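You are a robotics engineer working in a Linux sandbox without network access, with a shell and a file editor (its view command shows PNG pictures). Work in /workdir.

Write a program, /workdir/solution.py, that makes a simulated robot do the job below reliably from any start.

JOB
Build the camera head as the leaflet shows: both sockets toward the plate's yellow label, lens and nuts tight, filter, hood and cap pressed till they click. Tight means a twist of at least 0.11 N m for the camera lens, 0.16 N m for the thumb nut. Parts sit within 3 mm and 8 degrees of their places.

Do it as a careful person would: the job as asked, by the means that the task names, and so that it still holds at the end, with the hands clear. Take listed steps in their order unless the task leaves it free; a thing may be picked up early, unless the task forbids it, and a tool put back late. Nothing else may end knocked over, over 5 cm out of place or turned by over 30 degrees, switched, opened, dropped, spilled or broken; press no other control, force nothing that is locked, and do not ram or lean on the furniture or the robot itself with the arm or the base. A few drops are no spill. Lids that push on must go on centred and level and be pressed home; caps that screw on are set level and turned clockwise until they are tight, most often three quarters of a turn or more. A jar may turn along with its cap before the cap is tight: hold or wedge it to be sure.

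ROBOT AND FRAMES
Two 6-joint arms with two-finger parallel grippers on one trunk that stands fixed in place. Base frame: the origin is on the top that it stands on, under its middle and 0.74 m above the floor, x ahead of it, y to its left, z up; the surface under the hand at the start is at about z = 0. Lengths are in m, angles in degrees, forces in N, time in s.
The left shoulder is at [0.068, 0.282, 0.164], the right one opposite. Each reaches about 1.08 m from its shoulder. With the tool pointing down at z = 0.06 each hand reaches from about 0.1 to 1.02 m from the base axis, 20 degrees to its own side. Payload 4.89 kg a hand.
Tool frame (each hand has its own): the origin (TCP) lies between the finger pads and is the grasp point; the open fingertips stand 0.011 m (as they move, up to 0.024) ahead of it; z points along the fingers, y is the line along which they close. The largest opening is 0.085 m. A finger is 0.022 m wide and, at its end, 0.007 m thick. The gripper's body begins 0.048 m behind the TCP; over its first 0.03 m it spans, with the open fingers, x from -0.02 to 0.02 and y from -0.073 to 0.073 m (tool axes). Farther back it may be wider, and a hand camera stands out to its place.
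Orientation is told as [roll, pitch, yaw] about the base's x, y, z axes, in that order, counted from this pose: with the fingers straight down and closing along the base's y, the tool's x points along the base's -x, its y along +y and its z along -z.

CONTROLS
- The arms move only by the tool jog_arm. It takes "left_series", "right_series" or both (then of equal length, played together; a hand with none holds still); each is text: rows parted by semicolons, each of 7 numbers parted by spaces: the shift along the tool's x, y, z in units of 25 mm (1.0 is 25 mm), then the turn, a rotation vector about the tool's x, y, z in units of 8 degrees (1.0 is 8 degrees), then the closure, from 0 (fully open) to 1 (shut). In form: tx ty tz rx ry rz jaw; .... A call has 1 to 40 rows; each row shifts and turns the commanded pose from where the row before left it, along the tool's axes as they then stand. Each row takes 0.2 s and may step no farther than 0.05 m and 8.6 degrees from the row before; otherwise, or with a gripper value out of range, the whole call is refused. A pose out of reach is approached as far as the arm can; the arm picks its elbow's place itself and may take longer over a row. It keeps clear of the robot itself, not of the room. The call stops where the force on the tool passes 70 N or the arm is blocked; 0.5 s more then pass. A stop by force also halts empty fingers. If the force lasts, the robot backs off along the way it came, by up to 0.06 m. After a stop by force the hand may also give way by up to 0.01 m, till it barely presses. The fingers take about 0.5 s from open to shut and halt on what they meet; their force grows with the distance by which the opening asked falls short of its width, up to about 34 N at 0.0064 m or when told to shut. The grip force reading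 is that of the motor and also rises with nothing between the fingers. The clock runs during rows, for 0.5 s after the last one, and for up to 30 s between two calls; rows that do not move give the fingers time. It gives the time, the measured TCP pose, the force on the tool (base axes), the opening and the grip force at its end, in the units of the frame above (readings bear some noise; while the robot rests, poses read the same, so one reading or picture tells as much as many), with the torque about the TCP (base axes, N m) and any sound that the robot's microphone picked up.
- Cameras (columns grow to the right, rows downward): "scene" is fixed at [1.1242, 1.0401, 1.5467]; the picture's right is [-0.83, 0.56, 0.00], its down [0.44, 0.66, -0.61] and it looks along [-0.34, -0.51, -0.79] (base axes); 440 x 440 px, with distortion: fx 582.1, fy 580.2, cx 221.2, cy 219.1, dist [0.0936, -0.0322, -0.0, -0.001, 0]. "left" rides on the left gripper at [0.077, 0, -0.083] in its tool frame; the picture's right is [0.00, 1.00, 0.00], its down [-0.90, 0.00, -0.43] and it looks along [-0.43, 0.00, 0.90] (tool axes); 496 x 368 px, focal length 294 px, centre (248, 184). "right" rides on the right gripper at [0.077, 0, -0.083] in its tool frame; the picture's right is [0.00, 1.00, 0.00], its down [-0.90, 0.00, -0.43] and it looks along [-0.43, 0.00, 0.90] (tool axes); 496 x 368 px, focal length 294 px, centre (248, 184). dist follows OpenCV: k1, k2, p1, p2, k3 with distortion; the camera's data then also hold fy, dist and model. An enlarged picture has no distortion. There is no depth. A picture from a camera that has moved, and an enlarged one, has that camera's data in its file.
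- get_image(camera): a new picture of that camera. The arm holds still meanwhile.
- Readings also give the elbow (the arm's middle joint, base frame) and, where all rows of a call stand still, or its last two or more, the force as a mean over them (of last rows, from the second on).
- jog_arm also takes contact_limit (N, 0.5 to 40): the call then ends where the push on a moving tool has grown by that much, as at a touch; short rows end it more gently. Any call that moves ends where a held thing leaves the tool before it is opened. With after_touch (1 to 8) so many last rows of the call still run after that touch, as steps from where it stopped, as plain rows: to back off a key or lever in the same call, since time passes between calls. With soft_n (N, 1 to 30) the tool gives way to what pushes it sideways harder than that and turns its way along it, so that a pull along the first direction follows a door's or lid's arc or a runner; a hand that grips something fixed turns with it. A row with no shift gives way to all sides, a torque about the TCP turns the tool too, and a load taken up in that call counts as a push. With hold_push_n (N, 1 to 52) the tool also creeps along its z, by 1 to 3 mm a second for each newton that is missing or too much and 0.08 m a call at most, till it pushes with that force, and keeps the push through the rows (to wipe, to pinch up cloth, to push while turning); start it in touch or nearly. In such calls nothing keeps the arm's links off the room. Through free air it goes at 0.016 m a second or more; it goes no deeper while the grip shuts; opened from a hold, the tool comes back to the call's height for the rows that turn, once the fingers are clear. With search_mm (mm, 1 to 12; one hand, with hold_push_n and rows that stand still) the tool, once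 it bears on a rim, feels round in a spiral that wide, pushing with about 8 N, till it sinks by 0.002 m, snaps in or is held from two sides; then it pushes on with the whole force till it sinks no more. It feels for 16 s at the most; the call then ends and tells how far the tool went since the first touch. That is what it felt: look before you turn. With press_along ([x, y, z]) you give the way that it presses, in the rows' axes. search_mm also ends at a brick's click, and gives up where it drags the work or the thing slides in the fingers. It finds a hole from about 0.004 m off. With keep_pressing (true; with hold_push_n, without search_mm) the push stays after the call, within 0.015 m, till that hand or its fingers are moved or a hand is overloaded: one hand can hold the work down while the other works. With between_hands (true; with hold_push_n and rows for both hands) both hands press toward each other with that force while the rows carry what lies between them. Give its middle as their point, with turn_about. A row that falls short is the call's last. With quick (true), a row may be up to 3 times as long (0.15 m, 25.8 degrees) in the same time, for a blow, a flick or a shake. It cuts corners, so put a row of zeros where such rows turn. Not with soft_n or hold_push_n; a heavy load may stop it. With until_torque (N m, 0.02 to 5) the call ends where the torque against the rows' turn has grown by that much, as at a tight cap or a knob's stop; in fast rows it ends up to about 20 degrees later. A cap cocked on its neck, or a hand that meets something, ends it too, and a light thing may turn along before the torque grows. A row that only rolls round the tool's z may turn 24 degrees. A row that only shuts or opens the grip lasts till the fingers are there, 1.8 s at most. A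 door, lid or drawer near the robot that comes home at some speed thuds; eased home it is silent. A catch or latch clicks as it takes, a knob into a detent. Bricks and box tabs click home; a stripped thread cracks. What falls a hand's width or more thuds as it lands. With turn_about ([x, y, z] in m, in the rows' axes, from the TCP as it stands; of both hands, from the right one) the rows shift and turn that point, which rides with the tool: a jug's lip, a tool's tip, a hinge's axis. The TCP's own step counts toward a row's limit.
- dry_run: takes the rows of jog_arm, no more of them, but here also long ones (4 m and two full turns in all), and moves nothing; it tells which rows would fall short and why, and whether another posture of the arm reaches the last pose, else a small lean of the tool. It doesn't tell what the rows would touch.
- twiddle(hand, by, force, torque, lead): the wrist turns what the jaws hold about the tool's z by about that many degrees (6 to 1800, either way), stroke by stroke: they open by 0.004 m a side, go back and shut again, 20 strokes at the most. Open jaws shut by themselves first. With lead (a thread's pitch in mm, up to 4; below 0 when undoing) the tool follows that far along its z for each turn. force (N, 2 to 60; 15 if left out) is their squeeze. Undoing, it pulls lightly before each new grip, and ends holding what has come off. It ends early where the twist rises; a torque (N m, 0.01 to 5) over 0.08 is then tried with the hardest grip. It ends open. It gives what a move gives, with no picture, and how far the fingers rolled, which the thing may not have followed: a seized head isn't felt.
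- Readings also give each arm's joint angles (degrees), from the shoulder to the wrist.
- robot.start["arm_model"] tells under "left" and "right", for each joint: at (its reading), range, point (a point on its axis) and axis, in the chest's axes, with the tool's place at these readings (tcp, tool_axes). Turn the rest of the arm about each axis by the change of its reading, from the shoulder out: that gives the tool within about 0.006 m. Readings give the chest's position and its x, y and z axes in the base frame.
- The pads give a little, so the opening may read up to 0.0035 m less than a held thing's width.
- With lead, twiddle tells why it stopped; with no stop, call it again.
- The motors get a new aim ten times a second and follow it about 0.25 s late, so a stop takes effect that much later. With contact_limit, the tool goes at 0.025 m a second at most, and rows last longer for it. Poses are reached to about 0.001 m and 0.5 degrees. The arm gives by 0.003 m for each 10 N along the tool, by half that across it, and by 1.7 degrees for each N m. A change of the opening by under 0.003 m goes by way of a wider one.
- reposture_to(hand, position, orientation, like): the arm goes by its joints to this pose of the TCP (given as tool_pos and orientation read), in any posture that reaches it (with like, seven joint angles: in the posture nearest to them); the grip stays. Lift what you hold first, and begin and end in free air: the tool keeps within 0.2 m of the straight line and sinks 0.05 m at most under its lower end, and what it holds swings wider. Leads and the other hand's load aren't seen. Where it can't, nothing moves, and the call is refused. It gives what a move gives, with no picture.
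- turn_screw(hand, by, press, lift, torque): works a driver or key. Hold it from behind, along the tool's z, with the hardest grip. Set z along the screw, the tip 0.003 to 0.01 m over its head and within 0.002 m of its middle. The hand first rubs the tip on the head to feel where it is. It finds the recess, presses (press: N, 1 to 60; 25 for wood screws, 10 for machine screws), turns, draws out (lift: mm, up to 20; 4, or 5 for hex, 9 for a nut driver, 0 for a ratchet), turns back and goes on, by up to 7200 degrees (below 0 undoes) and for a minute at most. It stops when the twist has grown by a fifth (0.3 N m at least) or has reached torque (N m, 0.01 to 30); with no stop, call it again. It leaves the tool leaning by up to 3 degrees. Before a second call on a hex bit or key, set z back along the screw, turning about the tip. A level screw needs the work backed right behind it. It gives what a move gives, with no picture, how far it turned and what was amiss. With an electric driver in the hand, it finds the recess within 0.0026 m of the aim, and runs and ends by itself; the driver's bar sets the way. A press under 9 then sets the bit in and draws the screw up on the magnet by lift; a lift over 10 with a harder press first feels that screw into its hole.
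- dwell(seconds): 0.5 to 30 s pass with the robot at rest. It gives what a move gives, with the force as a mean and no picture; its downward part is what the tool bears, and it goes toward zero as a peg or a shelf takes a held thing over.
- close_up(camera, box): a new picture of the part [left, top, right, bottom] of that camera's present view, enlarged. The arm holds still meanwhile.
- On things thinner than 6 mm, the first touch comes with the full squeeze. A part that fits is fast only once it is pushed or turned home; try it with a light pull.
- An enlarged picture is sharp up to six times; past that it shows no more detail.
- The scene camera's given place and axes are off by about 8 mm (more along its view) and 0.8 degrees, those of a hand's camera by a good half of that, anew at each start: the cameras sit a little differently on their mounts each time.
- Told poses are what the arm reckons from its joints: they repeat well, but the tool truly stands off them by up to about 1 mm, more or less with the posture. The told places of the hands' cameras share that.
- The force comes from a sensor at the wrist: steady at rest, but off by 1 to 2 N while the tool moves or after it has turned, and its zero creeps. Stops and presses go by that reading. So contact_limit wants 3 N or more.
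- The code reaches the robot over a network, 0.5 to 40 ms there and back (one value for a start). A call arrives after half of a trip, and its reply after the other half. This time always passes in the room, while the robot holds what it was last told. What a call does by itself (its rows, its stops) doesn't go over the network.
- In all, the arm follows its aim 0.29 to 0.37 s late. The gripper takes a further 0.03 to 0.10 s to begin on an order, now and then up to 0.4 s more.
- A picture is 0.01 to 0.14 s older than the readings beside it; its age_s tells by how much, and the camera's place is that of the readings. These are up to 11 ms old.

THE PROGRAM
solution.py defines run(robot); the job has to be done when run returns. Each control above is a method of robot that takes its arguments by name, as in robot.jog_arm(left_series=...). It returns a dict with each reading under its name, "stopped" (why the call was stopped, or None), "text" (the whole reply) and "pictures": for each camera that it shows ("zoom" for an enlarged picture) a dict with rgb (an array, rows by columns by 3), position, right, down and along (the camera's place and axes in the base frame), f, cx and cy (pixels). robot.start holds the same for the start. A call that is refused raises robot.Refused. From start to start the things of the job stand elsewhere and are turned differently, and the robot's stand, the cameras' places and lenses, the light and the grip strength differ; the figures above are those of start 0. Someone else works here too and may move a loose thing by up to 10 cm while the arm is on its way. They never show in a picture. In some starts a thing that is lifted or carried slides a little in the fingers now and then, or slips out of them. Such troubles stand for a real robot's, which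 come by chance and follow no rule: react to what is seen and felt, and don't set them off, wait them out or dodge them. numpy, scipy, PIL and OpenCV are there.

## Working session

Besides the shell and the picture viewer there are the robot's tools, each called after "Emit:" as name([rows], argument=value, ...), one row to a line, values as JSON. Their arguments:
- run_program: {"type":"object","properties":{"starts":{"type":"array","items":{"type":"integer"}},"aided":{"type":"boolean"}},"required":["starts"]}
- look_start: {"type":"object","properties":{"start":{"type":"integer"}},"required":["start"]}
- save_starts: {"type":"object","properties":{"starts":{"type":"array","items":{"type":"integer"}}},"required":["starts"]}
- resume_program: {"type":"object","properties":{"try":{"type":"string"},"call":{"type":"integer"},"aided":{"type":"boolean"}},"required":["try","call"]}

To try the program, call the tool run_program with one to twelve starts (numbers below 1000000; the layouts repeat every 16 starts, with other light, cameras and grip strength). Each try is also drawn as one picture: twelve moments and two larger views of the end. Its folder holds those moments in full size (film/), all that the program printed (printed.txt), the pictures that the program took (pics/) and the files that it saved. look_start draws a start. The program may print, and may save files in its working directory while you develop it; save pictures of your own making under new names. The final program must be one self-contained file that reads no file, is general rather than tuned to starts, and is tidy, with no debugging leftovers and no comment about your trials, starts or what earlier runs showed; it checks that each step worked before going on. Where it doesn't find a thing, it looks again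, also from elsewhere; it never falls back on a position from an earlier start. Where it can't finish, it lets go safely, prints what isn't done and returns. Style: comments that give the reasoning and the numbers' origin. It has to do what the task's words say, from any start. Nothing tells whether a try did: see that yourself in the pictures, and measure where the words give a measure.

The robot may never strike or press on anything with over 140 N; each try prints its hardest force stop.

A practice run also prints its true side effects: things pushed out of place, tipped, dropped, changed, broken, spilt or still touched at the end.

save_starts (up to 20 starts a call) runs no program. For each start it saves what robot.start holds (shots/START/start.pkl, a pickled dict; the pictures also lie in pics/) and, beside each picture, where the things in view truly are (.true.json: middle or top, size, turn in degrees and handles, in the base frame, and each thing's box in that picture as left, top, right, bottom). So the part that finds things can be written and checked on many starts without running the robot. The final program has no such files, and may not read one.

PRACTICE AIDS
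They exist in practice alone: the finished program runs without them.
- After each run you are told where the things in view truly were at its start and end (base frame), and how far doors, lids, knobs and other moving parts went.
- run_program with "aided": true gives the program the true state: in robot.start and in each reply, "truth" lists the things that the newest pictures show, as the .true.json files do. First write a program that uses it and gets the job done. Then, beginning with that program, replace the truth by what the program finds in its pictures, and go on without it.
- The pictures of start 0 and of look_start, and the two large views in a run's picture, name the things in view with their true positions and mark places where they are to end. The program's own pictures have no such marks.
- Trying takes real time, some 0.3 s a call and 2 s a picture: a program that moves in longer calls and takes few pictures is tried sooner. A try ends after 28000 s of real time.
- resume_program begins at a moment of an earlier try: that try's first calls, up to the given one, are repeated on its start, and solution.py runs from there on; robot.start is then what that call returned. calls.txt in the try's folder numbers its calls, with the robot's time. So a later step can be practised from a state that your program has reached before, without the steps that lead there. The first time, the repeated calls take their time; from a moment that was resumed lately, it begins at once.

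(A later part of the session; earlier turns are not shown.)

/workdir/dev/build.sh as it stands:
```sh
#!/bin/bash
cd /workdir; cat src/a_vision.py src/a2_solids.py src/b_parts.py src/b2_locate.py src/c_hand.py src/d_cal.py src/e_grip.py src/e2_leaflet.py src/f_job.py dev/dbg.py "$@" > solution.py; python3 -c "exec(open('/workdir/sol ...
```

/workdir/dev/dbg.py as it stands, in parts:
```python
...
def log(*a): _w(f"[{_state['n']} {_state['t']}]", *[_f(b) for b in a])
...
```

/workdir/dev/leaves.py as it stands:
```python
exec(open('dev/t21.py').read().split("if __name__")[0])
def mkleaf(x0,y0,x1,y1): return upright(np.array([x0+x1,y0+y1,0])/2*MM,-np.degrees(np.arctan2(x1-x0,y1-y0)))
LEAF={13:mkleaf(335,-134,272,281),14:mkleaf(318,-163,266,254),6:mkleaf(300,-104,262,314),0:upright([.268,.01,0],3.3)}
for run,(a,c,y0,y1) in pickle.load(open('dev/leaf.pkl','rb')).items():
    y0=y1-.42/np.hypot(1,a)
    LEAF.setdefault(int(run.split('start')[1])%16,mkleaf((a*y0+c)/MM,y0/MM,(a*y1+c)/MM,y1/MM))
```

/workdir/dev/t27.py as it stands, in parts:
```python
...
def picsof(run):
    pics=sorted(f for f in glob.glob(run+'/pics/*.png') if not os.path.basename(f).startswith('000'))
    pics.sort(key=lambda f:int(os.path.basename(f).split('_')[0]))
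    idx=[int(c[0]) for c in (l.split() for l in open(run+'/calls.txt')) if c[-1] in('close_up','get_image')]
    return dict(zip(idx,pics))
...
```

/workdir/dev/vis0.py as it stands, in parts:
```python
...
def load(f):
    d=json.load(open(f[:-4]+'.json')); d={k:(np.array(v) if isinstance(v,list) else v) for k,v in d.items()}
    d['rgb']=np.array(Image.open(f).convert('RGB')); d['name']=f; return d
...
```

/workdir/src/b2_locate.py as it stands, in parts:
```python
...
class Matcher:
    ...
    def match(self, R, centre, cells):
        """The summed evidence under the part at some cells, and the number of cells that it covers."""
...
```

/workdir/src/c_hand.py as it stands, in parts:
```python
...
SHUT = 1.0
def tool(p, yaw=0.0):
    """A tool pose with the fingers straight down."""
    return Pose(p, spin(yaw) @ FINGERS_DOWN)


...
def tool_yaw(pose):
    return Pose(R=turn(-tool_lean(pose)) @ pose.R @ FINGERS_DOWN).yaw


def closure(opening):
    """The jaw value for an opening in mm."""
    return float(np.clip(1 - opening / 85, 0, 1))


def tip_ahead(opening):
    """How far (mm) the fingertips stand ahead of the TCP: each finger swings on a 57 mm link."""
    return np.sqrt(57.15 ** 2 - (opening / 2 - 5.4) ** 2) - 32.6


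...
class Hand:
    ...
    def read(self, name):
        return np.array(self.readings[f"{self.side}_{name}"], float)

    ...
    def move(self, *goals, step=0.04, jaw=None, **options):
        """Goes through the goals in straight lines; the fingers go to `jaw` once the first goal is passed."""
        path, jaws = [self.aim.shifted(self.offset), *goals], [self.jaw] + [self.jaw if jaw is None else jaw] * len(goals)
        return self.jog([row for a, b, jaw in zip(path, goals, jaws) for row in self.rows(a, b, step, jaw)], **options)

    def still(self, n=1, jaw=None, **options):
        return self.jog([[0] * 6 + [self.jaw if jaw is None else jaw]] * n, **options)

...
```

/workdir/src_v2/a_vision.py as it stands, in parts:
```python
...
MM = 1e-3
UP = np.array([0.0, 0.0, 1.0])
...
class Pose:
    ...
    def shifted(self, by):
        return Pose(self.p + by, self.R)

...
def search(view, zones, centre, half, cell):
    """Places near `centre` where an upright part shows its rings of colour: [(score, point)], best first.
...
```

```bash
cd /workdir && grep -h "heard" runs/0{1,2,3}*/log.txt | grep -E "^ " | sed 's/.*heard:/heard:/; s/ *|.*//; s/ *T=.*//' | sort | uniq -c | sort -rn; grep -l "pop" runs/*/log.txt; awk '/^\[479 /,0' runs/030_start411/log.txt | cut -c1-210
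```

```text
    131 heard: thud 
     32 heard: snap 
     25 heard: snap
     12 heard: thud
      6 heard: thud, thud 
      1 heard: thud, thud, thud, thud 
      1 heard: snap, pop 
      1 heard: pop, snap
runs/025_start301/log.txt
runs/030_start411/log.txt
[479 1209.9] sitting nut [0.21, -0.29, -0.14] 0.00 0.96
    (480 1214.2) l jog p=[299.9, 250.0, 600.0] o=[0.1, 0.1, -34.8] F=[-0.7, -2.0, -1.9] w=85.2  
    (481 1219.0) r jog p=[525.5, 73.2, 218.8] o=[-0.1, 0.1, 52.0] F=[-0.7, -0.2, 1.0] w=84.8  
[482 1219.0] plate <[479.8, 110.5, -0.0] r[0.0, -0.0, -37.9]> 0.53
[482 1219.0] fetch hood <[637.9, -230.0, -0.0] r[-0.0, -0.0, 0.0]> yaw 20.00 merit -6.10 clear 32.66
    (483 1223.1) r jog p=[637.9, -230.7, 100.6] o=[-0.2, -0.1, 20.2] F=[-0.1, 0.3, -0.4] w=50.8  
[484 1223.1] sight <[637.1, -229.9, -0.1] r[0.0, -0.0, 0.0]> 0.84
    (485 1224.2) r jog p=[636.6, -230.7, 66.0] o=[-0.2, -0.1, 20.2] F=[-0.7, 0.3, -0.1] w=50.8  
    (486 1226.2) r jog{'contact_limit': 5.0} p=[636.8, -230.6, 40.6] o=[-0.2, -0.1, 20.2] F=[-0.2, -0.1, -0.8] w=50.8  
    (487 1228.0) r jog p=[636.8, -230.5, 40.8] o=[-0.2, -0.1, 19.9] F=[0.4, -0.4, 1.5] w=42.8  
[488 1228.0] gripped <[637.2, -229.9, -0.2] r[0.0, -0.0, 0.0]> 0.63
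[488 1228.0] insert hood <[479.8, 110.5, 109.5] r[0.0, 0.0, 37.1]> yaw 57.01 merit -0.01 clear 12.25
    (489 1232.8) r jog p=[480.2, 109.7, 191.7] o=[-0.4, 0.2, 56.9] F=[0.3, -1.2, 0.5] w=42.8  
[490 1232.8] watch <[478.9, 111.6, 0.0] r[0.0, -0.0, -37.6]> 0.36
    (491 1233.6) r jog p=[480.1, 109.4, 172.6] o=[-0.4, -0.1, 56.8] F=[1.0, -1.6, 1.6] w=42.8  
[492 1233.6] hold hood same 0.59 [-0.01, -0.01, 0.3, 0.04, -0.08, 0.0] moved 0.50 [-2.58, 0.01, 1.87, -0.35, 8.72, 0.01]
    (493 1235.2) r jog p=[480.2, 109.3, 160.0] o=[-0.5, -0.1, 56.8] F=[0.1, -1.0, 1.0] w=42.8  
    (494 1237.0) r jog{'contact_limit': 5.0} p=[479.6, 109.4, 150.5] o=[-0.2, 0.0, 56.8] F=[-1.5, -0.3, 4.0] w=42.8 heard: snap 
[494 1237.0] lower 109.17
[494 1237.0] pressed 109.17 heard: snap
    (495 1238.4) r jog p=[479.5, 109.4, 150.4] o=[-0.2, 0.0, 56.8] F=[0.4, 0.6, 0.5] w=51.6  
    (496 1239.7) r jog p=[479.9, 108.4, 200.2] o=[-0.2, -0.1, 56.8] F=[-0.1, 0.6, -0.3] w=51.6  
    (497 1241.3) r jog p=[527.3, 72.8, 220.0] o=[0.1, -0.2, 52.3] F=[0.4, 0.6, 0.1] w=85.2  
[498 1241.3] plate <[479.4, 110.4, -0.0] r[0.0, -0.0, -37.8]> 0.46
[499 1241.3] sitting hood [-0.04, 0.01, -0.48] -0.00 0.72
[499 1241.3] fetch cap <[594.9, -142.3, 0.0] r[0.0, -0.0, -0.0]> yaw 30.00 merit -1.93 clear 94.90
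    (500 1244.7) r jog p=[594.5, -143.1, 82.8] o=[0.1, -0.1, 30.2] F=[0.2, 0.9, -1.9] w=59.2  
[501 1244.7] sight <[594.1, -142.9, -0.1] r[-0.0, 0.0, -0.0]> 0.91
    (502 1245.7) r jog p=[594.6, -143.4, 45.0] o=[0.1, -0.1, 29.7] F=[-0.4, 0.4, -1.3] w=59.2  
    (503 1247.6) r jog{'contact_limit': 5.0} p=[594.1, -143.5, 22.7] o=[0.1, -0.1, 29.7] F=[0.7, 0.3, -0.3] w=59.2  
    (504 1249.3) r jog p=[594.1, -143.5, 22.6] o=[0.1, -0.1, 29.7] F=[0.7, 0.4, -0.5] w=50.8  
[505 1249.3] gripped <[594.3, -142.6, -0.1] r[0.0, -0.0, 0.0]> 0.83
[505 1249.3] insert cap <[479.4, 110.4, 133.5] r[0.0, 0.0, 52.2]> yaw 81.85 merit -0.13 clear 12.08
    (506 1253.7) r jog p=[480.1, 109.8, 184.8] o=[0.3, -0.3, 81.7] F=[0.8, -0.7, 1.9] w=50.8  
[507 1253.7] watch <[478.9, 111.6, 0.0] r[-0.0, -0.0, -38.4]> 0.34
    (508 1254.5) r jog p=[480.1, 109.6, 182.4] o=[-0.1, 0.0, 81.6] F=[0.7, -0.6, 1.8] w=50.8  
[509 1254.5] hold cap same 0.70 [-0.14, 0.04, -0.08, -0.03, -0.16, 0.0] moved 0.71 [-0.33, 0.01, 0.17, -0.17, -0.49, -0.0]
    (510 1256.1) r jog p=[480.0, 109.7, 169.6] o=[-0.1, 0.0, 81.6] F=[0.1, -0.5, 1.4] w=50.8  
    (511 1258.1) r jog{'contact_limit': 5.0} p=[480.4, 109.8, 161.5] o=[-0.1, 0.0, 81.6] F=[-0.2, -0.7, 0.1] w=50.8 stopped in row 7 (right hand): the force on the tool changed by as much as was asked; the comm
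[511 1258.1] lower 138.92
    (512 1259.9) r jog{'contact_limit': 9} p=[480.1, 110.2, 156.7] o=[-0.1, -0.1, 81.6] F=[0.4, 1.3, 1.5] w=50.8 heard: pop, snap | stopped in row 5 (right hand): the force on the tool changed by as much as was
[512 1259.9] pressed 134.12 heard: pop, snap
    (513 1260.9) r jog p=[480.9, 109.4, 156.8] o=[-0.1, -0.1, 81.6] F=[0.1, 0.8, 0.2] w=59.2  
    (514 1262.1) r jog p=[481.0, 109.7, 199.6] o=[-0.1, -0.1, 81.6] F=[0.2, 0.2, -0.3] w=59.2  
    (515 1263.9) r jog p=[527.1, 73.6, 219.6] o=[0.1, -0.2, 52.2] F=[0.1, 1.9, -0.9] w=85.2  
[516 1263.9] plate <[479.5, 110.3, -0.0] r[0.0, -0.0, -37.9]> 0.52
[517 1263.9] sitting cap [0.09, -0.15, 0.83] 0.00 0.86
    (518 1268.8) r jog p=[300.5, -249.6, 600.2] o=[0.1, 0.2, 54.8] F=[0.6, 1.3, -0.4] w=85.2  
```

```bash
cd /workdir && grep -n -B8 -A10 "snap, pop" runs/025_start301/log.txt | cut -c1-200 | head -50; grep -ho '"name": "lens filter"[^}]*}' runs/025_start301/log.txt | tail -2; cat > dev/t28.py <<'E'
exec(open('dev/t27.py').read().split("if __name__")[0])
ims=[]
for run in ('runs/030_start411','runs/030_start414'):
    P=picsof(run)
    ks=[int(re.match(r'\[(\d+)',l)[1]) for l in open(run+'/log.txt') if re.search('sitting (hood|cap)',l)]
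    ims.append(np.hstack([cv2.resize(load(P[k])['rgb'],(600,445),interpolation=cv2.INTER_AREA) for k in ks]))
Image.fromarray(np.vstack(ims)).save('dev/m.png')
E
python3 dev/t28.py
```

```text
503-    (444 1216.2) r jog{'contact_limit': 9} p=[445.2, 102.9, 157.3] o=[0.0, -0.3, 111.5] F=[-0.8, 1.1, 10.4] w=49.9  
504-[444 1216.2] pressed 134.14 
505-    (445 1218.1) r jog p=[445.1, 103.0, 157.6] o=[0.0, -0.3, 111.5] F=[-0.2, -0.1, -0.5] w=59.2  
506-    (446 1219.2) r jog p=[445.9, 102.1, 189.5] o=[0.0, -0.3, 111.5] F=[0.1, 0.4, -0.6] w=59.2  
507-    (447 1220.4) r jog p=[445.9, 102.1, 189.4] o=[0.0, -0.3, 111.5] F=[0.0, 0.2, -0.6] w=24.4  
508-    (448 1221.6) r jog p=[445.9, 102.3, 177.5] o=[0.0, -0.3, 111.5] F=[0.5, 0.2, 0.1] w=24.4  
509-    (449 1223.7) r jog{'contact_limit': 12} p=[446.0, 102.5, 169.6] o=[-0.1, -0.3, 111.5] F=[-1.1, -0.8, 10.3] w=24.4  
510-[449 1223.7] press 12 [0.86, -0.5, -0.08] 
511:    (450 1225.5) r jog{'contact_limit': 25} p=[445.8, 103.1, 168.3] o=[-0.1, -0.3, 111.5] F=[-0.9, -1.0, 15.1] w=24.1 heard: snap, pop 
512:[450 1225.5] press 25 [0.66, 0.1, -1.38] heard: snap, pop
513-    (451 1227.1) r jog p=[445.8, 102.9, 199.9] o=[-0.1, -0.3, 111.5] F=[-0.3, -0.9, -0.3] w=24.1  
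514-    (452 1229.0) r jog p=[504.8, 93.3, 219.8] o=[0.0, -0.2, 81.4] F=[0.4, -1.1, 0.3] w=84.7  
515-[453 1229.0] plate <[445.4, 103.0, -0.0] r[0.0, -0.0, -8.8]> 0.49
516-[454 1229.0] sitting cap [0.69, 0.89, -0.17] 0.00 0.75
517-    (455 1232.7) r jog p=[542.6, -230.0, 397.9] o=[0.1, 16.0, 0.4] F=[3.8, -3.7, 2.2] w=84.7  
```

View /workdir/dev/m.png

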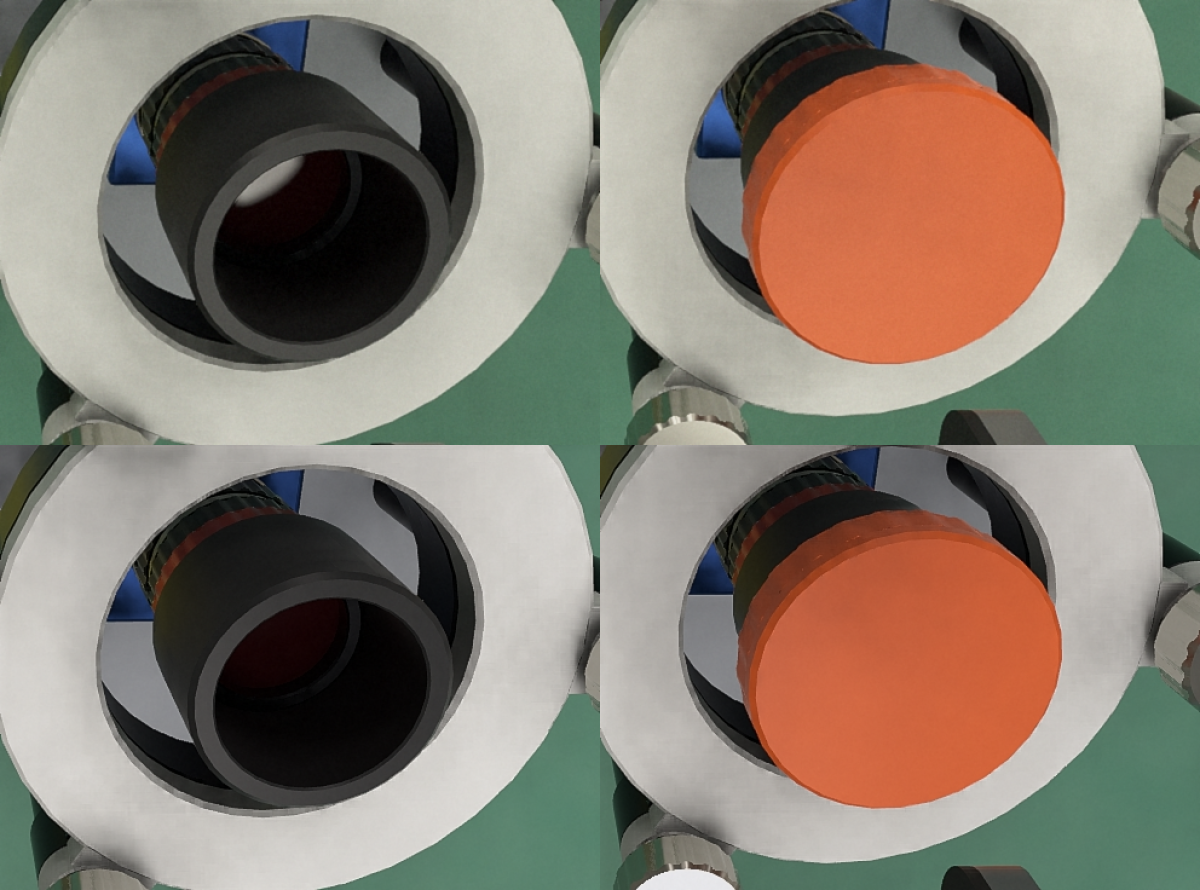

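```bash
cd /workdir && cat > dev/x13.py <<'E'


def run(robot):
    import pickle
    readings = dict(robot.start)
    readings.setdefault("arm_model", {"right": {"point": [[0.06, -0.42, 0]]}})
    readings.setdefault("chest position", [0, 0, 0.164])
    h = Hand(robot, "right", readings)

    def tell(what):
        r = robot.get_image(camera="scene")
        T = r["truth"]
        T = T["things"] if isinstance(T, dict) else T
        if isinstance(T, dict): T = sum(T.values(), [])
        print(what, h.heard, h.pose.p.round(4), h.read("ft_force"), [(t["name"][-6:], t["centre"][2], t.get("tilt")) for t in T if t["name"] in ("lens filter", "lens hood", "lens cap", "camera lens")])
        h.heard = ""
        return T
    T = tell("start")
    print([t for t in T if t["name"] == "lens filter"])
    h.still(jaw=closure(59))
    tell("open")
    c = np.array([t for t in T if t["name"] == "lens cap"][0]["centre"])
    pose = tool([c[0], c[1], (133.5 + 12 + tip_ahead(24)) * MM], tool_yaw(h.pose))
    h.move(pose.shifted(0.02 * UP), step=0.02)
    h.still(jaw=closure(24))
    tell("over")
    for force in (6, 12, 25, 38):
        h.move(pose.shifted(0.006 * UP), step=0.006)
        h.move(pose.shifted(-(1 + 0.3 * force) * MM * UP), step=0.002, contact_limit=force)
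        tell(f"press {force}")
    h.move(pose.shifted(0.03 * UP), step=0.006)
    tell("end")
E
dev/build.sh dev/x13.py; grep -n "truth" dev/x11.py | head -5
```

```text
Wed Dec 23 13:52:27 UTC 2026
5:def truth():
6:    T=_state.get("truth",[])
13:    log("  truth",[(np.array(t["centre"])/MM,t.get("tilt",0)) for t in truth() if NM.get(t["name"]) is part and np.linalg.norm(np.array(t["centre"])-place)<.08], "got", (r[0](part.middle)/MM, r[0].tilt) if r[0] else None)
```

Emit:
resume_program(try="030_start411", call=512, aided=true)

```text
start 411: the program ran to its end; ended at 1278 s after 20 calls; force stops 0; side effects: none; picture: runs/031_start411/film.png
truly, at the start (base frame, m): head plate middle [0.481, 0.109, 0.065], turned 65.0 degrees; inspection camera middle [0.478, -0.081, 0.024], turned 109.0 degrees; line laser middle [0.586, 0.244, 0.023], turned 97.0 degrees; line laser middle [0.652, 0.245, 0.023], turned 93.0 degrees; spacer tube middle [0.4, -0.225, 0.05], turned 90.0 degrees; spacer tube middle [0.4, -0.17, 0.05], turned 90.0 degrees; spacer tube middle [0.4, -0.115, 0.05], turned 90.0 degrees; ring light middle [0.416, 0.309, 0.009], turned 95.0 degrees; diffuser ring middle [0.483, 0.48, 0.005], turned 93.0 degrees; camera lens middle [0.508, -0.151, 0.023], turned 86.0 degrees; lens filter middle [0.488, -0.213, 0.008], turned 124.0 degrees; lens hood middle [0.637, -0.231, 0.016], turned 84.0 degrees; lens cap middle [0.594, -0.143, 0.006], turned 73.0 degrees; thumb nut middle [0.554, 0.292, 0.007], turned 109.0 degrees; thumb nut middle [0.615, 0.294, 0.007], turned 109.0 degrees; thumb nut middle [0.648, 0.416, 0.007], turned 107.0 degrees
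truly, at the end (base frame, m): head plate middle [0.479, 0.109, 0.065], turned 52.0 degrees; inspection camera middle [0.485, 0.105, 0.038], turned 53.0 degrees; line laser middle [0.421, 0.085, 0.037], turned -131.0 degrees; line laser middle [0.488, 0.172, 0.037], turned -64.0 degrees; spacer tube middle [0.537, 0.133, 0.055], turned 117.0 degrees; spacer tube middle [0.43, 0.148, 0.055], turned 162.0 degrees; spacer tube middle [0.47, 0.047, 0.055], turned 102.0 degrees; ring light middle [0.48, 0.108, 0.106], turned 52.0 degrees; diffuser ring middle [0.471, 0.115, 0.119], turned 52.0 degrees; camera lens middle [0.479, 0.11, 0.081], turned -128.0 degrees; lens filter middle [0.48, 0.109, 0.106], turned 152.0 degrees; lens hood middle [0.48, 0.109, 0.125], turned 121.0 degrees; lens cap middle [0.48, 0.109, 0.14], turned 124.0 degrees; thumb nut middle [0.429, 0.148, 0.131], turned 74.0 degrees; thumb nut middle [0.537, 0.133, 0.131], turned 75.0 degrees; thumb nut middle [0.471, 0.047, 0.131], turned 44.0 degrees
start  [0.4799 0.1096 0.1572] [0.4 1.3 1.5] [('a lens', 0.081, 0), ('filter', 0.107, 3), ('s hood', 0.126, 3), ('ns cap', 0.14, 3)]
[{'name': 'lens filter', 'centre': [0.479, 0.109, 0.107], 'size': [0.039, 0.039, 0.016], 'yaw': 152.0, 'tilt': 3, 'foot_top_z': [0.098, 0.116]}]
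open  [0.4805 0.1089 0.1571] [0.1 1.2 0.1] [('a lens', 0.081, 0), ('filter', 0.108, 0), ('s hood', 0.127, 0), ('ns cap', 0.141, 0)]
over  [0.4804 0.1102 0.1897] [0.  0.3 0.1] [('a lens', 0.081, 0), ('filter', 0.108, 0), ('s hood', 0.127, 0), ('ns cap', 0.141, 0)]
press 6  [0.4806 0.1106 0.1695] [-0.3  0.2  0.7] [('a lens', 0.081, 0), ('filter', 0.106, 0), ('s hood', 0.125, 0), ('ns cap', 0.14, 0)]
press 12  [0.4806 0.1104 0.1692] [ 0.4 -0.3  8.8] [('a lens', 0.081, 0), ('filter', 0.106, 0), ('s hood', 0.125, 0), ('ns cap', 0.14, 0)]
press 25  [0.4808 0.1106 0.1689] [-0.7 -1.6 17. ] [('a lens', 0.081, 0), ('filter', 0.106, 0), ('s hood', 0.125, 0), ('ns cap', 0.139, 0)]
press 38  [0.4808 0.1107 0.1687] [-0.3 -0.8 23.7] [('a lens', 0.081, 0), ('filter', 0.106, 0), ('s hood', 0.125, 0), ('ns cap', 0.139, 0)]
end  [0.4803 0.1103 0.2   ] [ 0.9 -0.3  0.1] [('a lens', 0.081, 0), ('filter', 0.106, 0), ('s hood', 0.125, 0), ('ns cap', 0.14, 0)]
```

```bash
cd /workdir && cat runs/031_start411/log.txt | cut -c1-260; cat runs/031_start411/printed.txt | cut -c1-200 | head -3; ls runs/031_start411
```

```text
    (1 1261.0) r jog p=[480.5, 108.9, 157.1] o=[-0.1, -0.1, 81.6] F=[0.1, 1.2, 0.1] w=59.2  
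    (2 1262.0) r jog p=[480.3, 110.2, 189.8] o=[0.2, 0.3, 82.1] F=[-0.1, 0.3, -0.3] w=59.2  
    (3 1263.0) r jog p=[480.4, 110.2, 189.7] o=[0.3, 0.3, 82.1] F=[0.0, 0.3, 0.1] w=24.4  
    (4 1264.3) r jog p=[480.5, 110.5, 175.1] o=[0.3, 0.3, 82.1] F=[-0.1, 0.3, 0.3] w=24.4  
    (5 1266.1) r jog{'contact_limit': 6} p=[480.6, 110.6, 169.5] o=[0.2, 0.3, 82.1] F=[-0.3, 0.2, 0.7] w=24.4 stopped in row 5 (right hand): the force on the tool changed by as much as was asked; the commanded pose now l 
    (6 1267.2) r jog p=[480.5, 110.5, 175.6] o=[0.3, 0.3, 82.1] F=[0.3, 0.8, 0.0] w=24.4  
    (7 1269.0) r jog{'contact_limit': 12} p=[480.6, 110.4, 169.2] o=[0.1, 0.1, 82.1] F=[0.4, -0.3, 8.8] w=24.4  
    (8 1270.0) r jog p=[480.4, 110.4, 175.5] o=[0.3, 0.3, 82.1] F=[-0.1, -0.4, -0.5] w=24.4  
    (9 1272.2) r jog{'contact_limit': 25} p=[480.8, 110.6, 168.9] o=[0.1, 0.1, 82.1] F=[-0.7, -1.6, 17.0] w=24.8  
    (10 1273.5) r jog p=[480.3, 110.2, 175.2] o=[0.2, 0.3, 82.1] F=[-0.3, 0.2, 0.6] w=24.4  
    (11 1276.1) r jog{'contact_limit': 38} p=[480.8, 110.7, 168.7] o=[0.0, 0.0, 82.1] F=[-0.3, -0.8, 23.7] w=24.8  
    (12 1278.3) r jog p=[480.3, 110.3, 200.0] o=[0.2, 0.3, 82.1] F=[0.9, -0.3, 0.1] w=24.4  
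start  [0.4799 0.1096 0.1572] [0.4 1.3 1.5] [('a lens', 0.081, 0), ('filter', 0.107, 3), ('s hood', 0.126, 3), ('ns cap', 0.14, 3)]
[{'name': 'lens filter', 'centre': [0.479, 0.109, 0.107], 'size': [0.039, 0.039, 0.016], 'yaw': 152.0, 'tilt': 3, 'foot_top_z': [0.098, 0.116]}]
open  [0.4805 0.1089 0.1571] [0.1 1.2 0.1] [('a lens', 0.081, 0), ('filter', 0.108, 0), ('s hood', 0.127, 0), ('ns cap', 0.141, 0)]
calls.txt
film
film.png
log.txt
pics
printed.txt
solution.py
```

```bash
cd /workdir && grep -c heard runs/0{13,15,16,17,18,21,24}*/log.txt; cat > dev/x14.py <<'E'


def run(robot):
    readings = dict(robot.start)
    readings.setdefault("arm_model", {"right": {"point": [[0.06, -0.42, 0]]}})
    readings.setdefault("chest position", [0, 0, 0.164])
    h = Hand(robot, "right", readings)

    def tell(what):
        r = robot.get_image(camera="scene")
        T = r["truth"]
        T = T["things"] if isinstance(T, dict) else T
        if isinstance(T, dict): T = sum(T.values(), [])
        print(what, repr(h.heard), [l for l in r["text"].splitlines() if "heard" in l], round(h.pose.p[2] / MM, 1), h.read("ft_force"), [(t["name"][-4:], round(t["centre"][2] / MM), t.get("tilt")) for t in T if t["name"] in ("head plate", "lens filter", "lens hood", "lens cap")])
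        h.heard = ""
        return T
    T = tell("start")
    hold = h.pose
    c = np.array([t for t in T if t["name"] == "lens cap"][0]["centre"])
    pose = tool([c[0], c[1], (133.5 + 12 + tip_ahead(24)) * MM], tool_yaw(h.pose))

    def press():
        h.still(jaw=closure(59))
        h.move(pose.shifted(0.02 * UP), step=0.02)
        h.still(jaw=closure(24))
        h.move(pose.shifted(0.004 * UP), step=0.006)
        tell("over")
        for z in (2, 1.2, 0.6, 0, -1, -3):
            h.move(pose.shifted(z * MM * UP), step=0.002)
            tell(f"at {z}")
        h.move(pose.shifted(0.02 * UP), step=0.006)
        tell("lifted")

    def pull():
        h.still(jaw=closure(59))
        at = tool([c[0], c[1], hold.p[2]], tool_yaw(hold))
        h.move(at, step=0.006)
        h.still(2, jaw=SHUT)
        tell("gripped")
        for z in (1, 2, 3, 4):
            h.move(at.shifted(z * MM * UP), step=0.002)
            tell(f"pull {z}")
        h.move(at.shifted(1 * MM * UP), step=0.002)
        h.still(jaw=closure(59))
        tell("let go")
    press()
    pull()
    press()
E
dev/build.sh dev/x14.py
```

```text
runs/013_start5/log.txt:0
runs/015_start2/log.txt:0
runs/015_start5/log.txt:0
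runs/016_start5/log.txt:0
runs/017_start5/log.txt:0
runs/018_start5/log.txt:0
runs/021_start3/log.txt:0
runs/024_start203/log.txt:0
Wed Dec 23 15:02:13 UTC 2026
```

Emit:
resume_program(try="030_start411", call=512, aided=true)

```text
start 411: the program ran to its end; ended at 1292 s after 54 calls; force stops 0; side effects: none; picture: runs/032_start411/film.png
truly, at the start (base frame, m): head plate middle [0.481, 0.109, 0.065], turned 65.0 degrees; inspection camera middle [0.478, -0.081, 0.024], turned 109.0 degrees; line laser middle [0.586, 0.244, 0.023], turned 97.0 degrees; line laser middle [0.652, 0.245, 0.023], turned 93.0 degrees; spacer tube middle [0.4, -0.225, 0.05], turned 90.0 degrees; spacer tube middle [0.4, -0.17, 0.05], turned 90.0 degrees; spacer tube middle [0.4, -0.115, 0.05], turned 90.0 degrees; ring light middle [0.416, 0.309, 0.009], turned 95.0 degrees; diffuser ring middle [0.483, 0.48, 0.005], turned 93.0 degrees; camera lens middle [0.508, -0.151, 0.023], turned 86.0 degrees; lens filter middle [0.488, -0.213, 0.008], turned 124.0 degrees; lens hood middle [0.637, -0.231, 0.016], turned 84.0 degrees; lens cap middle [0.594, -0.143, 0.006], turned 73.0 degrees; thumb nut middle [0.554, 0.292, 0.007], turned 109.0 degrees; thumb nut middle [0.615, 0.294, 0.007], turned 109.0 degrees; thumb nut middle [0.648, 0.416, 0.007], turned 107.0 degrees
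truly, at the end (base frame, m): head plate middle [0.479, 0.109, 0.065], turned 52.0 degrees; inspection camera middle [0.485, 0.105, 0.038], turned 53.0 degrees; line laser middle [0.421, 0.085, 0.037], turned -131.0 degrees; line laser middle [0.488, 0.172, 0.037], turned -64.0 degrees; spacer tube middle [0.537, 0.133, 0.055], turned 117.0 degrees; spacer tube middle [0.43, 0.148, 0.055], turned 162.0 degrees; spacer tube middle [0.47, 0.047, 0.055], turned 102.0 degrees; ring light middle [0.48, 0.108, 0.106], turned 52.0 degrees; diffuser ring middle [0.471, 0.115, 0.119], turned 52.0 degrees; camera lens middle [0.479, 0.109, 0.081], turned -128.0 degrees; lens filter middle [0.48, 0.109, 0.106], turned 151.0 degrees; lens hood middle [0.48, 0.109, 0.125], turned 121.0 degrees; lens cap middle [0.48, 0.109, 0.14], turned 124.0 degrees; thumb nut middle [0.429, 0.148, 0.131], turned 74.0 degrees; thumb nut middle [0.537, 0.133, 0.131], turned 75.0 degrees; thumb nut middle [0.47, 0.047, 0.131], turned 44.0 degrees
start '' [] 157.2 [0.4 1.3 1.5] [('late', 65, 0), ('lter', 107, 3), ('hood', 126, 3), (' cap', 140, 3)]
over '' [] 173.9 [-0.1  1.  -0.2] [('late', 65, 0), ('lter', 108, 0), ('hood', 127, 0), (' cap', 141, 0)]
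at 2 '' [] 172.0 [-0.3  0.1 -0.2] [('late', 65, 0), ('lter', 108, 0), ('hood', 127, 0), (' cap', 141, 0)]
at 1.2 '' [] 170.9 [-0.4  0.1 -0.4] [('late', 65, 0), ('lter', 108, 0), ('hood', 127, 0), (' cap', 141, 0)]
at 0.6 '' [] 170.5 [-0.1  0.2  1.2] [('late', 65, 0), ('lter', 107, 0), ('hood', 127, 0), (' cap', 141, 0)]
at 0 '' [] 170.5 [-0.3  0.6  1.3] [('late', 65, 0), ('lter', 107, 0), ('hood', 126, 0), (' cap', 141, 0)]
at -1 '' [] 169.5 [ 0.1 -0.3  2.7] [('late', 65, 0), ('lter', 106, 0), ('hood', 125, 0), (' cap', 140, 0)]
at -3 '' [] 169.4 [-0.4 -0.3  6.7] [('late', 65, 0), ('lter', 106, 0), ('hood', 125, 0), (' cap', 140, 0)]
lifted '' [] 189.7 [0.6 0.5 0. ] [('late', 65, 0), ('lter', 106, 0), ('hood', 125, 0), (' cap', 140, 0)]
gripped '' [] 158.0 [0.3 0.7 2.8] [('late', 65, 0), ('lter', 106, 0), ('hood', 125, 0), (' cap', 140, 0)]
pull 1 '' [] 158.0 [1.2 0.8 0.9] [('late', 65, 0), ('lter', 106, 0), ('hood', 125, 0), (' cap', 140, 0)]
pull 2 '' [] 159.2 [1.1 0.6 0.8] [('late', 65, 0), ('lter', 108, 0), ('hood', 127, 0), (' cap', 141, 0)]
pull 3 '' [] 160.2 [1.2 0.3 0. ] [('late', 65, 0), ('lter', 108, 0), ('hood', 128, 0), (' cap', 142, 0)]
pull 4 '' [] 161.1 [ 0.5  0.9 -0.5] [('late', 65, 0), ('lter', 109, 0), ('hood', 128, 0), (' cap', 143, 0)]
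let go '' [] 158.0 [-0.2  0.1 -0.3] [('late', 65, 0), ('lter', 108, 0), ('hood', 127, 0), (' cap', 141, 0)]
over '' [] 173.8 [1.3 0.8 1.2] [('late', 65, 0), ('lter', 108, 0), ('hood', 127, 0), (' cap', 141, 0)]
at 2 '' [] 171.6 [0.1 0.6 0.1] [('late', 65, 0), ('lter', 108, 0), ('hood', 127, 0), (' cap', 141, 0)]
at 1.2 '' [] 170.7 [0.3 0.6 0.4] [('late', 65, 0), ('lter', 108, 0), ('hood', 127, 0), (' cap', 141, 0)]
at 0.6 '' [] 170.7 [0.4 0.7 0.3] [('late', 65, 0), ('lter', 108, 0), ('hood', 127, 0), (' cap', 141, 0)]
at 0 '' [] 170.4 [0.6 0.9 1.8] [('late', 65, 0), ('lter', 107, 0), ('hood', 126, 0), (' cap', 141, 0)]
at -1 '' [] 169.5 [0.2 0.5 1.4] [('late', 65, 0), ('lter', 106, 0), ('hood', 125, 0), (' cap', 140, 0)]
at -3 '' [] 169.4 [-0.1  0.   4.1] [('late', 65, 0), ('lter', 106, 0), ('hood', 125, 0), (' cap', 140, 0)]
lifted '' [] 189.8 [-0.1  0.2  0.1] [('late', 65, 0), ('lter', 106, 0), ('hood', 125, 0), (' cap', 140, 0)]
```

```bash
cd /workdir && grep -n -B3 -A3 "pressed 98" runs/030_start414/log.txt | cut -c1-170; cat > dev/x15.py <<'E'


def run(robot):
    readings = dict(robot.start)
    readings.setdefault("arm_model", {"right": {"point": [[0.06, -0.42, 0]]}})
    readings.setdefault("chest position", [0, 0, 0.164])
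    h = Hand(robot, "right", readings)
    h.jaw = SHUT

    def tell(what):
        r = robot.get_image(camera="scene")
        T = r["truth"]
        T = T["things"] if isinstance(T, dict) else T
        if isinstance(T, dict): T = sum(T.values(), [])
        print(what, h.heard, round(h.pose.p[2] / MM, 1), h.read("ft_force")[2], [(round(t["centre"][2] / MM), t.get("tilt")) for t in T if t["name"] in ("camera lens", "lens filter")])
        h.heard = ""
    tell("start")
    home = h.pose
    for z in (1, 2, 3, 4, 5, 6, 4, 2.5, 1.5, .5, -.5, -2, -3.5, -1, 1, 2, 3, 4, 6, 14, 6, 3, 1, -1, -3, 0, 2, 4):
        h.move(home.shifted(z * MM * UP), step=0.002)
        tell(f"z {z}")
E
dev/build.sh dev/x15.py
```

```text
128-    (128 325.8) r jog p=[512.4, 97.1, 134.8] o=[-0.2, -0.1, 81.5] F=[0.6, 0.0, -0.9] w=38.1  
129-    (129 328.4) r jog{'contact_limit': 5.0} p=[512.3, 97.2, 124.3] o=[0.0, -0.1, 81.4] F=[0.7, 0.7, 1.3] w=38.1 heard: snap | stopped in row 7 (right hand): the force
130-[129 328.4] lower 98.16
131:[129 328.4] pressed 98.16 heard: snap
132-    (130 329.4) r jog p=[512.3, 97.2, 124.2] o=[0.0, -0.1, 81.4] F=[0.4, 0.2, 0.1] w=47.1  
133-    (131 330.9) r jog p=[511.9, 97.1, 199.9] o=[0.0, -0.2, 81.4] F=[0.3, 0.0, -0.5] w=47.1  
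134-    (132 332.6) r jog p=[571.1, 82.0, 219.9] o=[0.0, -0.1, 76.8] F=[0.4, 0.2, -0.6] w=85.2  
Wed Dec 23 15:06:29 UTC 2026
```

Emit:
resume_program(try="030_start414", call=129, aided=true)

```text
start 414: the program ran to its end; ended at 357 s after 57 calls; force stops 0; side effects: ch filter is still touched; picture: runs/033_start414/film.png
truly, at the start (base frame, m): head plate middle [0.512, 0.097, 0.065], turned 81.0 degrees; inspection camera middle [0.484, -0.042, 0.024], turned 99.0 degrees; line laser middle [0.57, 0.227, 0.023], turned 114.0 degrees; line laser middle [0.516, 0.238, 0.023], turned 60.0 degrees; spacer tube middle [0.4, -0.225, 0.05], turned 90.0 degrees; spacer tube middle [0.4, -0.17, 0.05], turned 90.0 degrees; spacer tube middle [0.4, -0.115, 0.05], turned 90.0 degrees; ring light middle [0.413, 0.318, 0.009], turned 91.0 degrees; diffuser ring middle [0.41, 0.508, 0.005], turned 108.0 degrees; camera lens middle [0.493, -0.128, 0.023], turned 101.0 degrees; lens filter middle [0.477, -0.227, 0.008], turned 91.0 degrees; lens hood middle [0.632, -0.233, 0.016], turned 115.0 degrees; lens cap middle [0.604, -0.127, 0.006], turned 71.0 degrees; thumb nut middle [0.539, 0.4, 0.007], turned 60.0 degrees; thumb nut middle [0.65, 0.322, 0.007], turned 93.0 degrees; thumb nut middle [0.587, 0.35, 0.007], turned 91.0 degrees
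truly, at the end (base frame, m): head plate middle [0.512, 0.097, 0.065], turned 77.0 degrees; inspection camera middle [0.519, 0.095, 0.041], turned 78.0 degrees; line laser middle [0.57, 0.227, 0.023], turned 114.0 degrees; line laser middle [0.516, 0.238, 0.023], turned 60.0 degrees; spacer tube middle [0.4, -0.225, 0.05], turned 90.0 degrees; ring light middle [0.413, 0.318, 0.009], turned 91.0 degrees; diffuser ring middle [0.41, 0.508, 0.005], turned 108.0 degrees; camera lens middle [0.512, 0.096, 0.084], turned -131.0 degrees; lens filter middle [0.511, 0.096, 0.11], turned 124.0 degrees; lens hood middle [0.632, -0.233, 0.016], turned 115.0 degrees; lens cap middle [0.604, -0.127, 0.006], turned 71.0 degrees; thumb nut middle [0.539, 0.4, 0.007], turned 60.0 degrees; thumb nut middle [0.65, 0.322, 0.007], turned 93.0 degrees; thumb nut middle [0.587, 0.35, 0.007], turned 91.0 degrees; leaflet middle [0.198, 0.038, 0.133], turned 97.0 degrees
start  124.7 1.3 [(81, 0), (107, 0)]
z 1  124.8 -2.1 [(81, 0), (107, 1)]
z 2  126.1 -2.8 [(82, 1), (108, 1)]
z 3  127.3 -3.1 [(83, 1), (109, 1)]
z 4  128.4 -2.9 [(84, 1), (110, 1)]
z 5  128.4 -2.9 [(84, 1), (110, 1)]
z 6  129.7 -3.3 [(86, 1), (111, 1)]
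z 4  127.6 -2.4 [(84, 1), (110, 1)]
z 2.5  127.1 -2.4 [(83, 1), (109, 1)]
z 1.5  126.1 -2.4 [(82, 1), (108, 1)]
z 0.5  125.1 -0.6 [(81, 1), (107, 1)]
z -0.5  125.0 2.4 [(81, 0), (107, 1)]
z -2  124.9 4.4 [(81, 0), (106, 0)]
z -3.5  124.8 6.4 [(81, 0), (106, 0)]
z -1  124.9 2.4 [(81, 0), (107, 0)]
z 1  125.0 -2.0 [(81, 0), (107, 0)]
z 2  126.0 -2.8 [(82, 0), (108, 0)]
z 3  127.1 -3.0 [(83, 0), (109, 0)]
z 4  128.4 -3.0 [(84, 0), (110, 0)]
z 6  129.7 -2.8 [(86, 0), (111, 0)]
z 14  138.1 -2.9 [(94, 0), (120, 0)]
z 6  130.1 -1.7 [(86, 0), (112, 0)]
z 3  127.2 -2.2 [(83, 0), (109, 0)]
z 1  125.1 -1.7 [(81, 0), (107, 0)]
z -1  124.8 2.1 [(81, 0), (107, 0)]
z -3  124.7 6.5 [(81, 0), (106, 0)]
z 0  124.9 1.0 [(81, 1), (107, 1)]
z 2  125.8 -3.5 [(82, 1), (108, 1)]
z 4  128.0 -3.3 [(84, 1), (110, 1)]
```

```bash
cd /workdir && cat > dev/x16.py <<'E'


def run(robot):
    readings = dict(robot.start)
    readings.setdefault("arm_model", {"right": {"point": [[0.06, -0.42, 0]]}})
    readings.setdefault("chest position", [0, 0, 0.164])
    h = Hand(robot, "right", readings)
    h.jaw = SHUT

    def tell(what):
        r = robot.get_image(camera="scene")
        T = r["truth"]
        T = T["things"] if isinstance(T, dict) else T
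        if isinstance(T, dict): T = sum(T.values(), [])
        Z = {t["name"]: (round(t["centre"][2] / MM), t.get("tilt")) for t in T}
        print(what, h.heard, round(h.pose.p[2] / MM, 1), h.read("ft_force")[2], *[Z.get(n) for n in ("camera lens", "lens filter", "lens hood", "lens cap")])
        h.heard = ""
        return Z
    h.still(jaw=closure(59))
    home = tool([0.4802, 0.1099, 0.158], tool_yaw(h.pose))
    h.move(home, step=0.002)
    h.still(2, jaw=SHUT)
    tell("start")
    for lift in (3, 4, 5, 6, 8, 11, 15):
        h.move(home.shifted(lift * MM * UP), step=0.002)
        Z = tell(f"lift {lift}")
        if Z["camera lens"][0] > 82:
            h.move(home, step=0.002)
            break
        h.move(home.shifted(-5 * MM * UP), step=0.002, contact_limit=8)
        tell("  pushed")
    h.still(jaw=closure(59))
    h.move(home.shifted(0.04 * UP), step=0.01)
    tell("end")
E
dev/build.sh dev/x16.py
```

```text
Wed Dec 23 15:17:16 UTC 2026
```

Emit:
resume_program(try="030_start411", call=512, aided=true)

```text
start 411: the program ran to its end; ended at 1292 s after 35 calls; force stops 0; side effects: none; picture: runs/034_start411/film.png
truly, at the start (base frame, m): head plate middle [0.481, 0.109, 0.065], turned 65.0 degrees; inspection camera middle [0.478, -0.081, 0.024], turned 109.0 degrees; line laser middle [0.586, 0.244, 0.023], turned 97.0 degrees; line laser middle [0.652, 0.245, 0.023], turned 93.0 degrees; spacer tube middle [0.4, -0.225, 0.05], turned 90.0 degrees; spacer tube middle [0.4, -0.17, 0.05], turned 90.0 degrees; spacer tube middle [0.4, -0.115, 0.05], turned 90.0 degrees; ring light middle [0.416, 0.309, 0.009], turned 95.0 degrees; diffuser ring middle [0.483, 0.48, 0.005], turned 93.0 degrees; camera lens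 middle [0.508, -0.151, 0.023], turned 86.0 degrees; lens filter middle [0.488, -0.213, 0.008], turned 124.0 degrees; lens hood middle [0.637, -0.231, 0.016], turned 84.0 degrees; lens cap middle [0.594, -0.143, 0.006], turned 73.0 degrees; thumb nut middle [0.554, 0.292, 0.007], turned 109.0 degrees; thumb nut middle [0.615, 0.294, 0.007], turned 109.0 degrees; thumb nut middle [0.648, 0.416, 0.007], turned 107.0 degrees
truly, at the end (base frame, m): head plate middle [0.479, 0.109, 0.065], turned 52.0 degrees; inspection camera middle [0.485, 0.105, 0.038], turned 53.0 degrees; line laser middle [0.421, 0.085, 0.037], turned -131.0 degrees; line laser middle [0.488, 0.172, 0.037], turned -64.0 degrees; spacer tube middle [0.537, 0.133, 0.055], turned 117.0 degrees; spacer tube middle [0.43, 0.148, 0.055], turned 162.0 degrees; spacer tube middle [0.47, 0.047, 0.055], turned 102.0 degrees; ring light middle [0.48, 0.108, 0.106], turned 52.0 degrees; diffuser ring middle [0.471, 0.115, 0.119], turned 52.0 degrees; camera lens middle [0.479, 0.109, 0.081], turned -128.0 degrees; lens filter middle [0.48, 0.11, 0.106], turned 151.0 degrees; lens hood middle [0.48, 0.11, 0.125], turned 121.0 degrees; lens cap middle [0.48, 0.11, 0.139], turned 124.0 degrees; thumb nut middle [0.429, 0.148, 0.131], turned 74.0 degrees; thumb nut middle [0.537, 0.133, 0.131], turned 75.0 degrees; thumb nut middle [0.471, 0.047, 0.131], turned 44.0 degrees
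start  158.0 1.2 (81, 0) (106, 1) (126, 1) (140, 1)
lift 3  160.4 -0.4 (81, 0) (109, 1) (128, 1) (142, 1)
  pushed  157.8 0.5 (81, 0) (106, 1) (125, 1) (140, 1)
lift 4  161.4 -0.4 (81, 0) (110, 1) (129, 1) (143, 1)
  pushed  157.8 1.0 (81, 0) (106, 1) (126, 1) (140, 1)
lift 5  162.9 -1.0 (81, 0) (111, 1) (130, 1) (145, 1)
  pushed  157.8 1.3 (81, 0) (106, 1) (126, 1) (140, 1)
lift 6  164.0 0.4 (81, 0) (113, 1) (132, 1) (146, 1)
  pushed  157.8 1.1 (81, 0) (106, 1) (126, 1) (140, 1)
lift 8  165.4 -0.2 (81, 0) (114, 1) (133, 1) (147, 1)
  pushed  157.8 0.6 (81, 0) (106, 1) (126, 1) (140, 1)
lift 11  169.1 -1.1 (81, 0) (118, 1) (137, 1) (151, 1)
  pushed  157.9 1.3 (81, 0) (106, 1) (126, 1) (140, 1)
lift 15  172.8 -0.1 (81, 0) (122, 1) (141, 1) (155, 1)
  pushed heard: pop 157.5 0.7 (81, 0) (106, 0) (125, 1) (140, 1)
end  198.0 -0.3 (81, 0) (106, 0) (125, 0) (139, 0)
```

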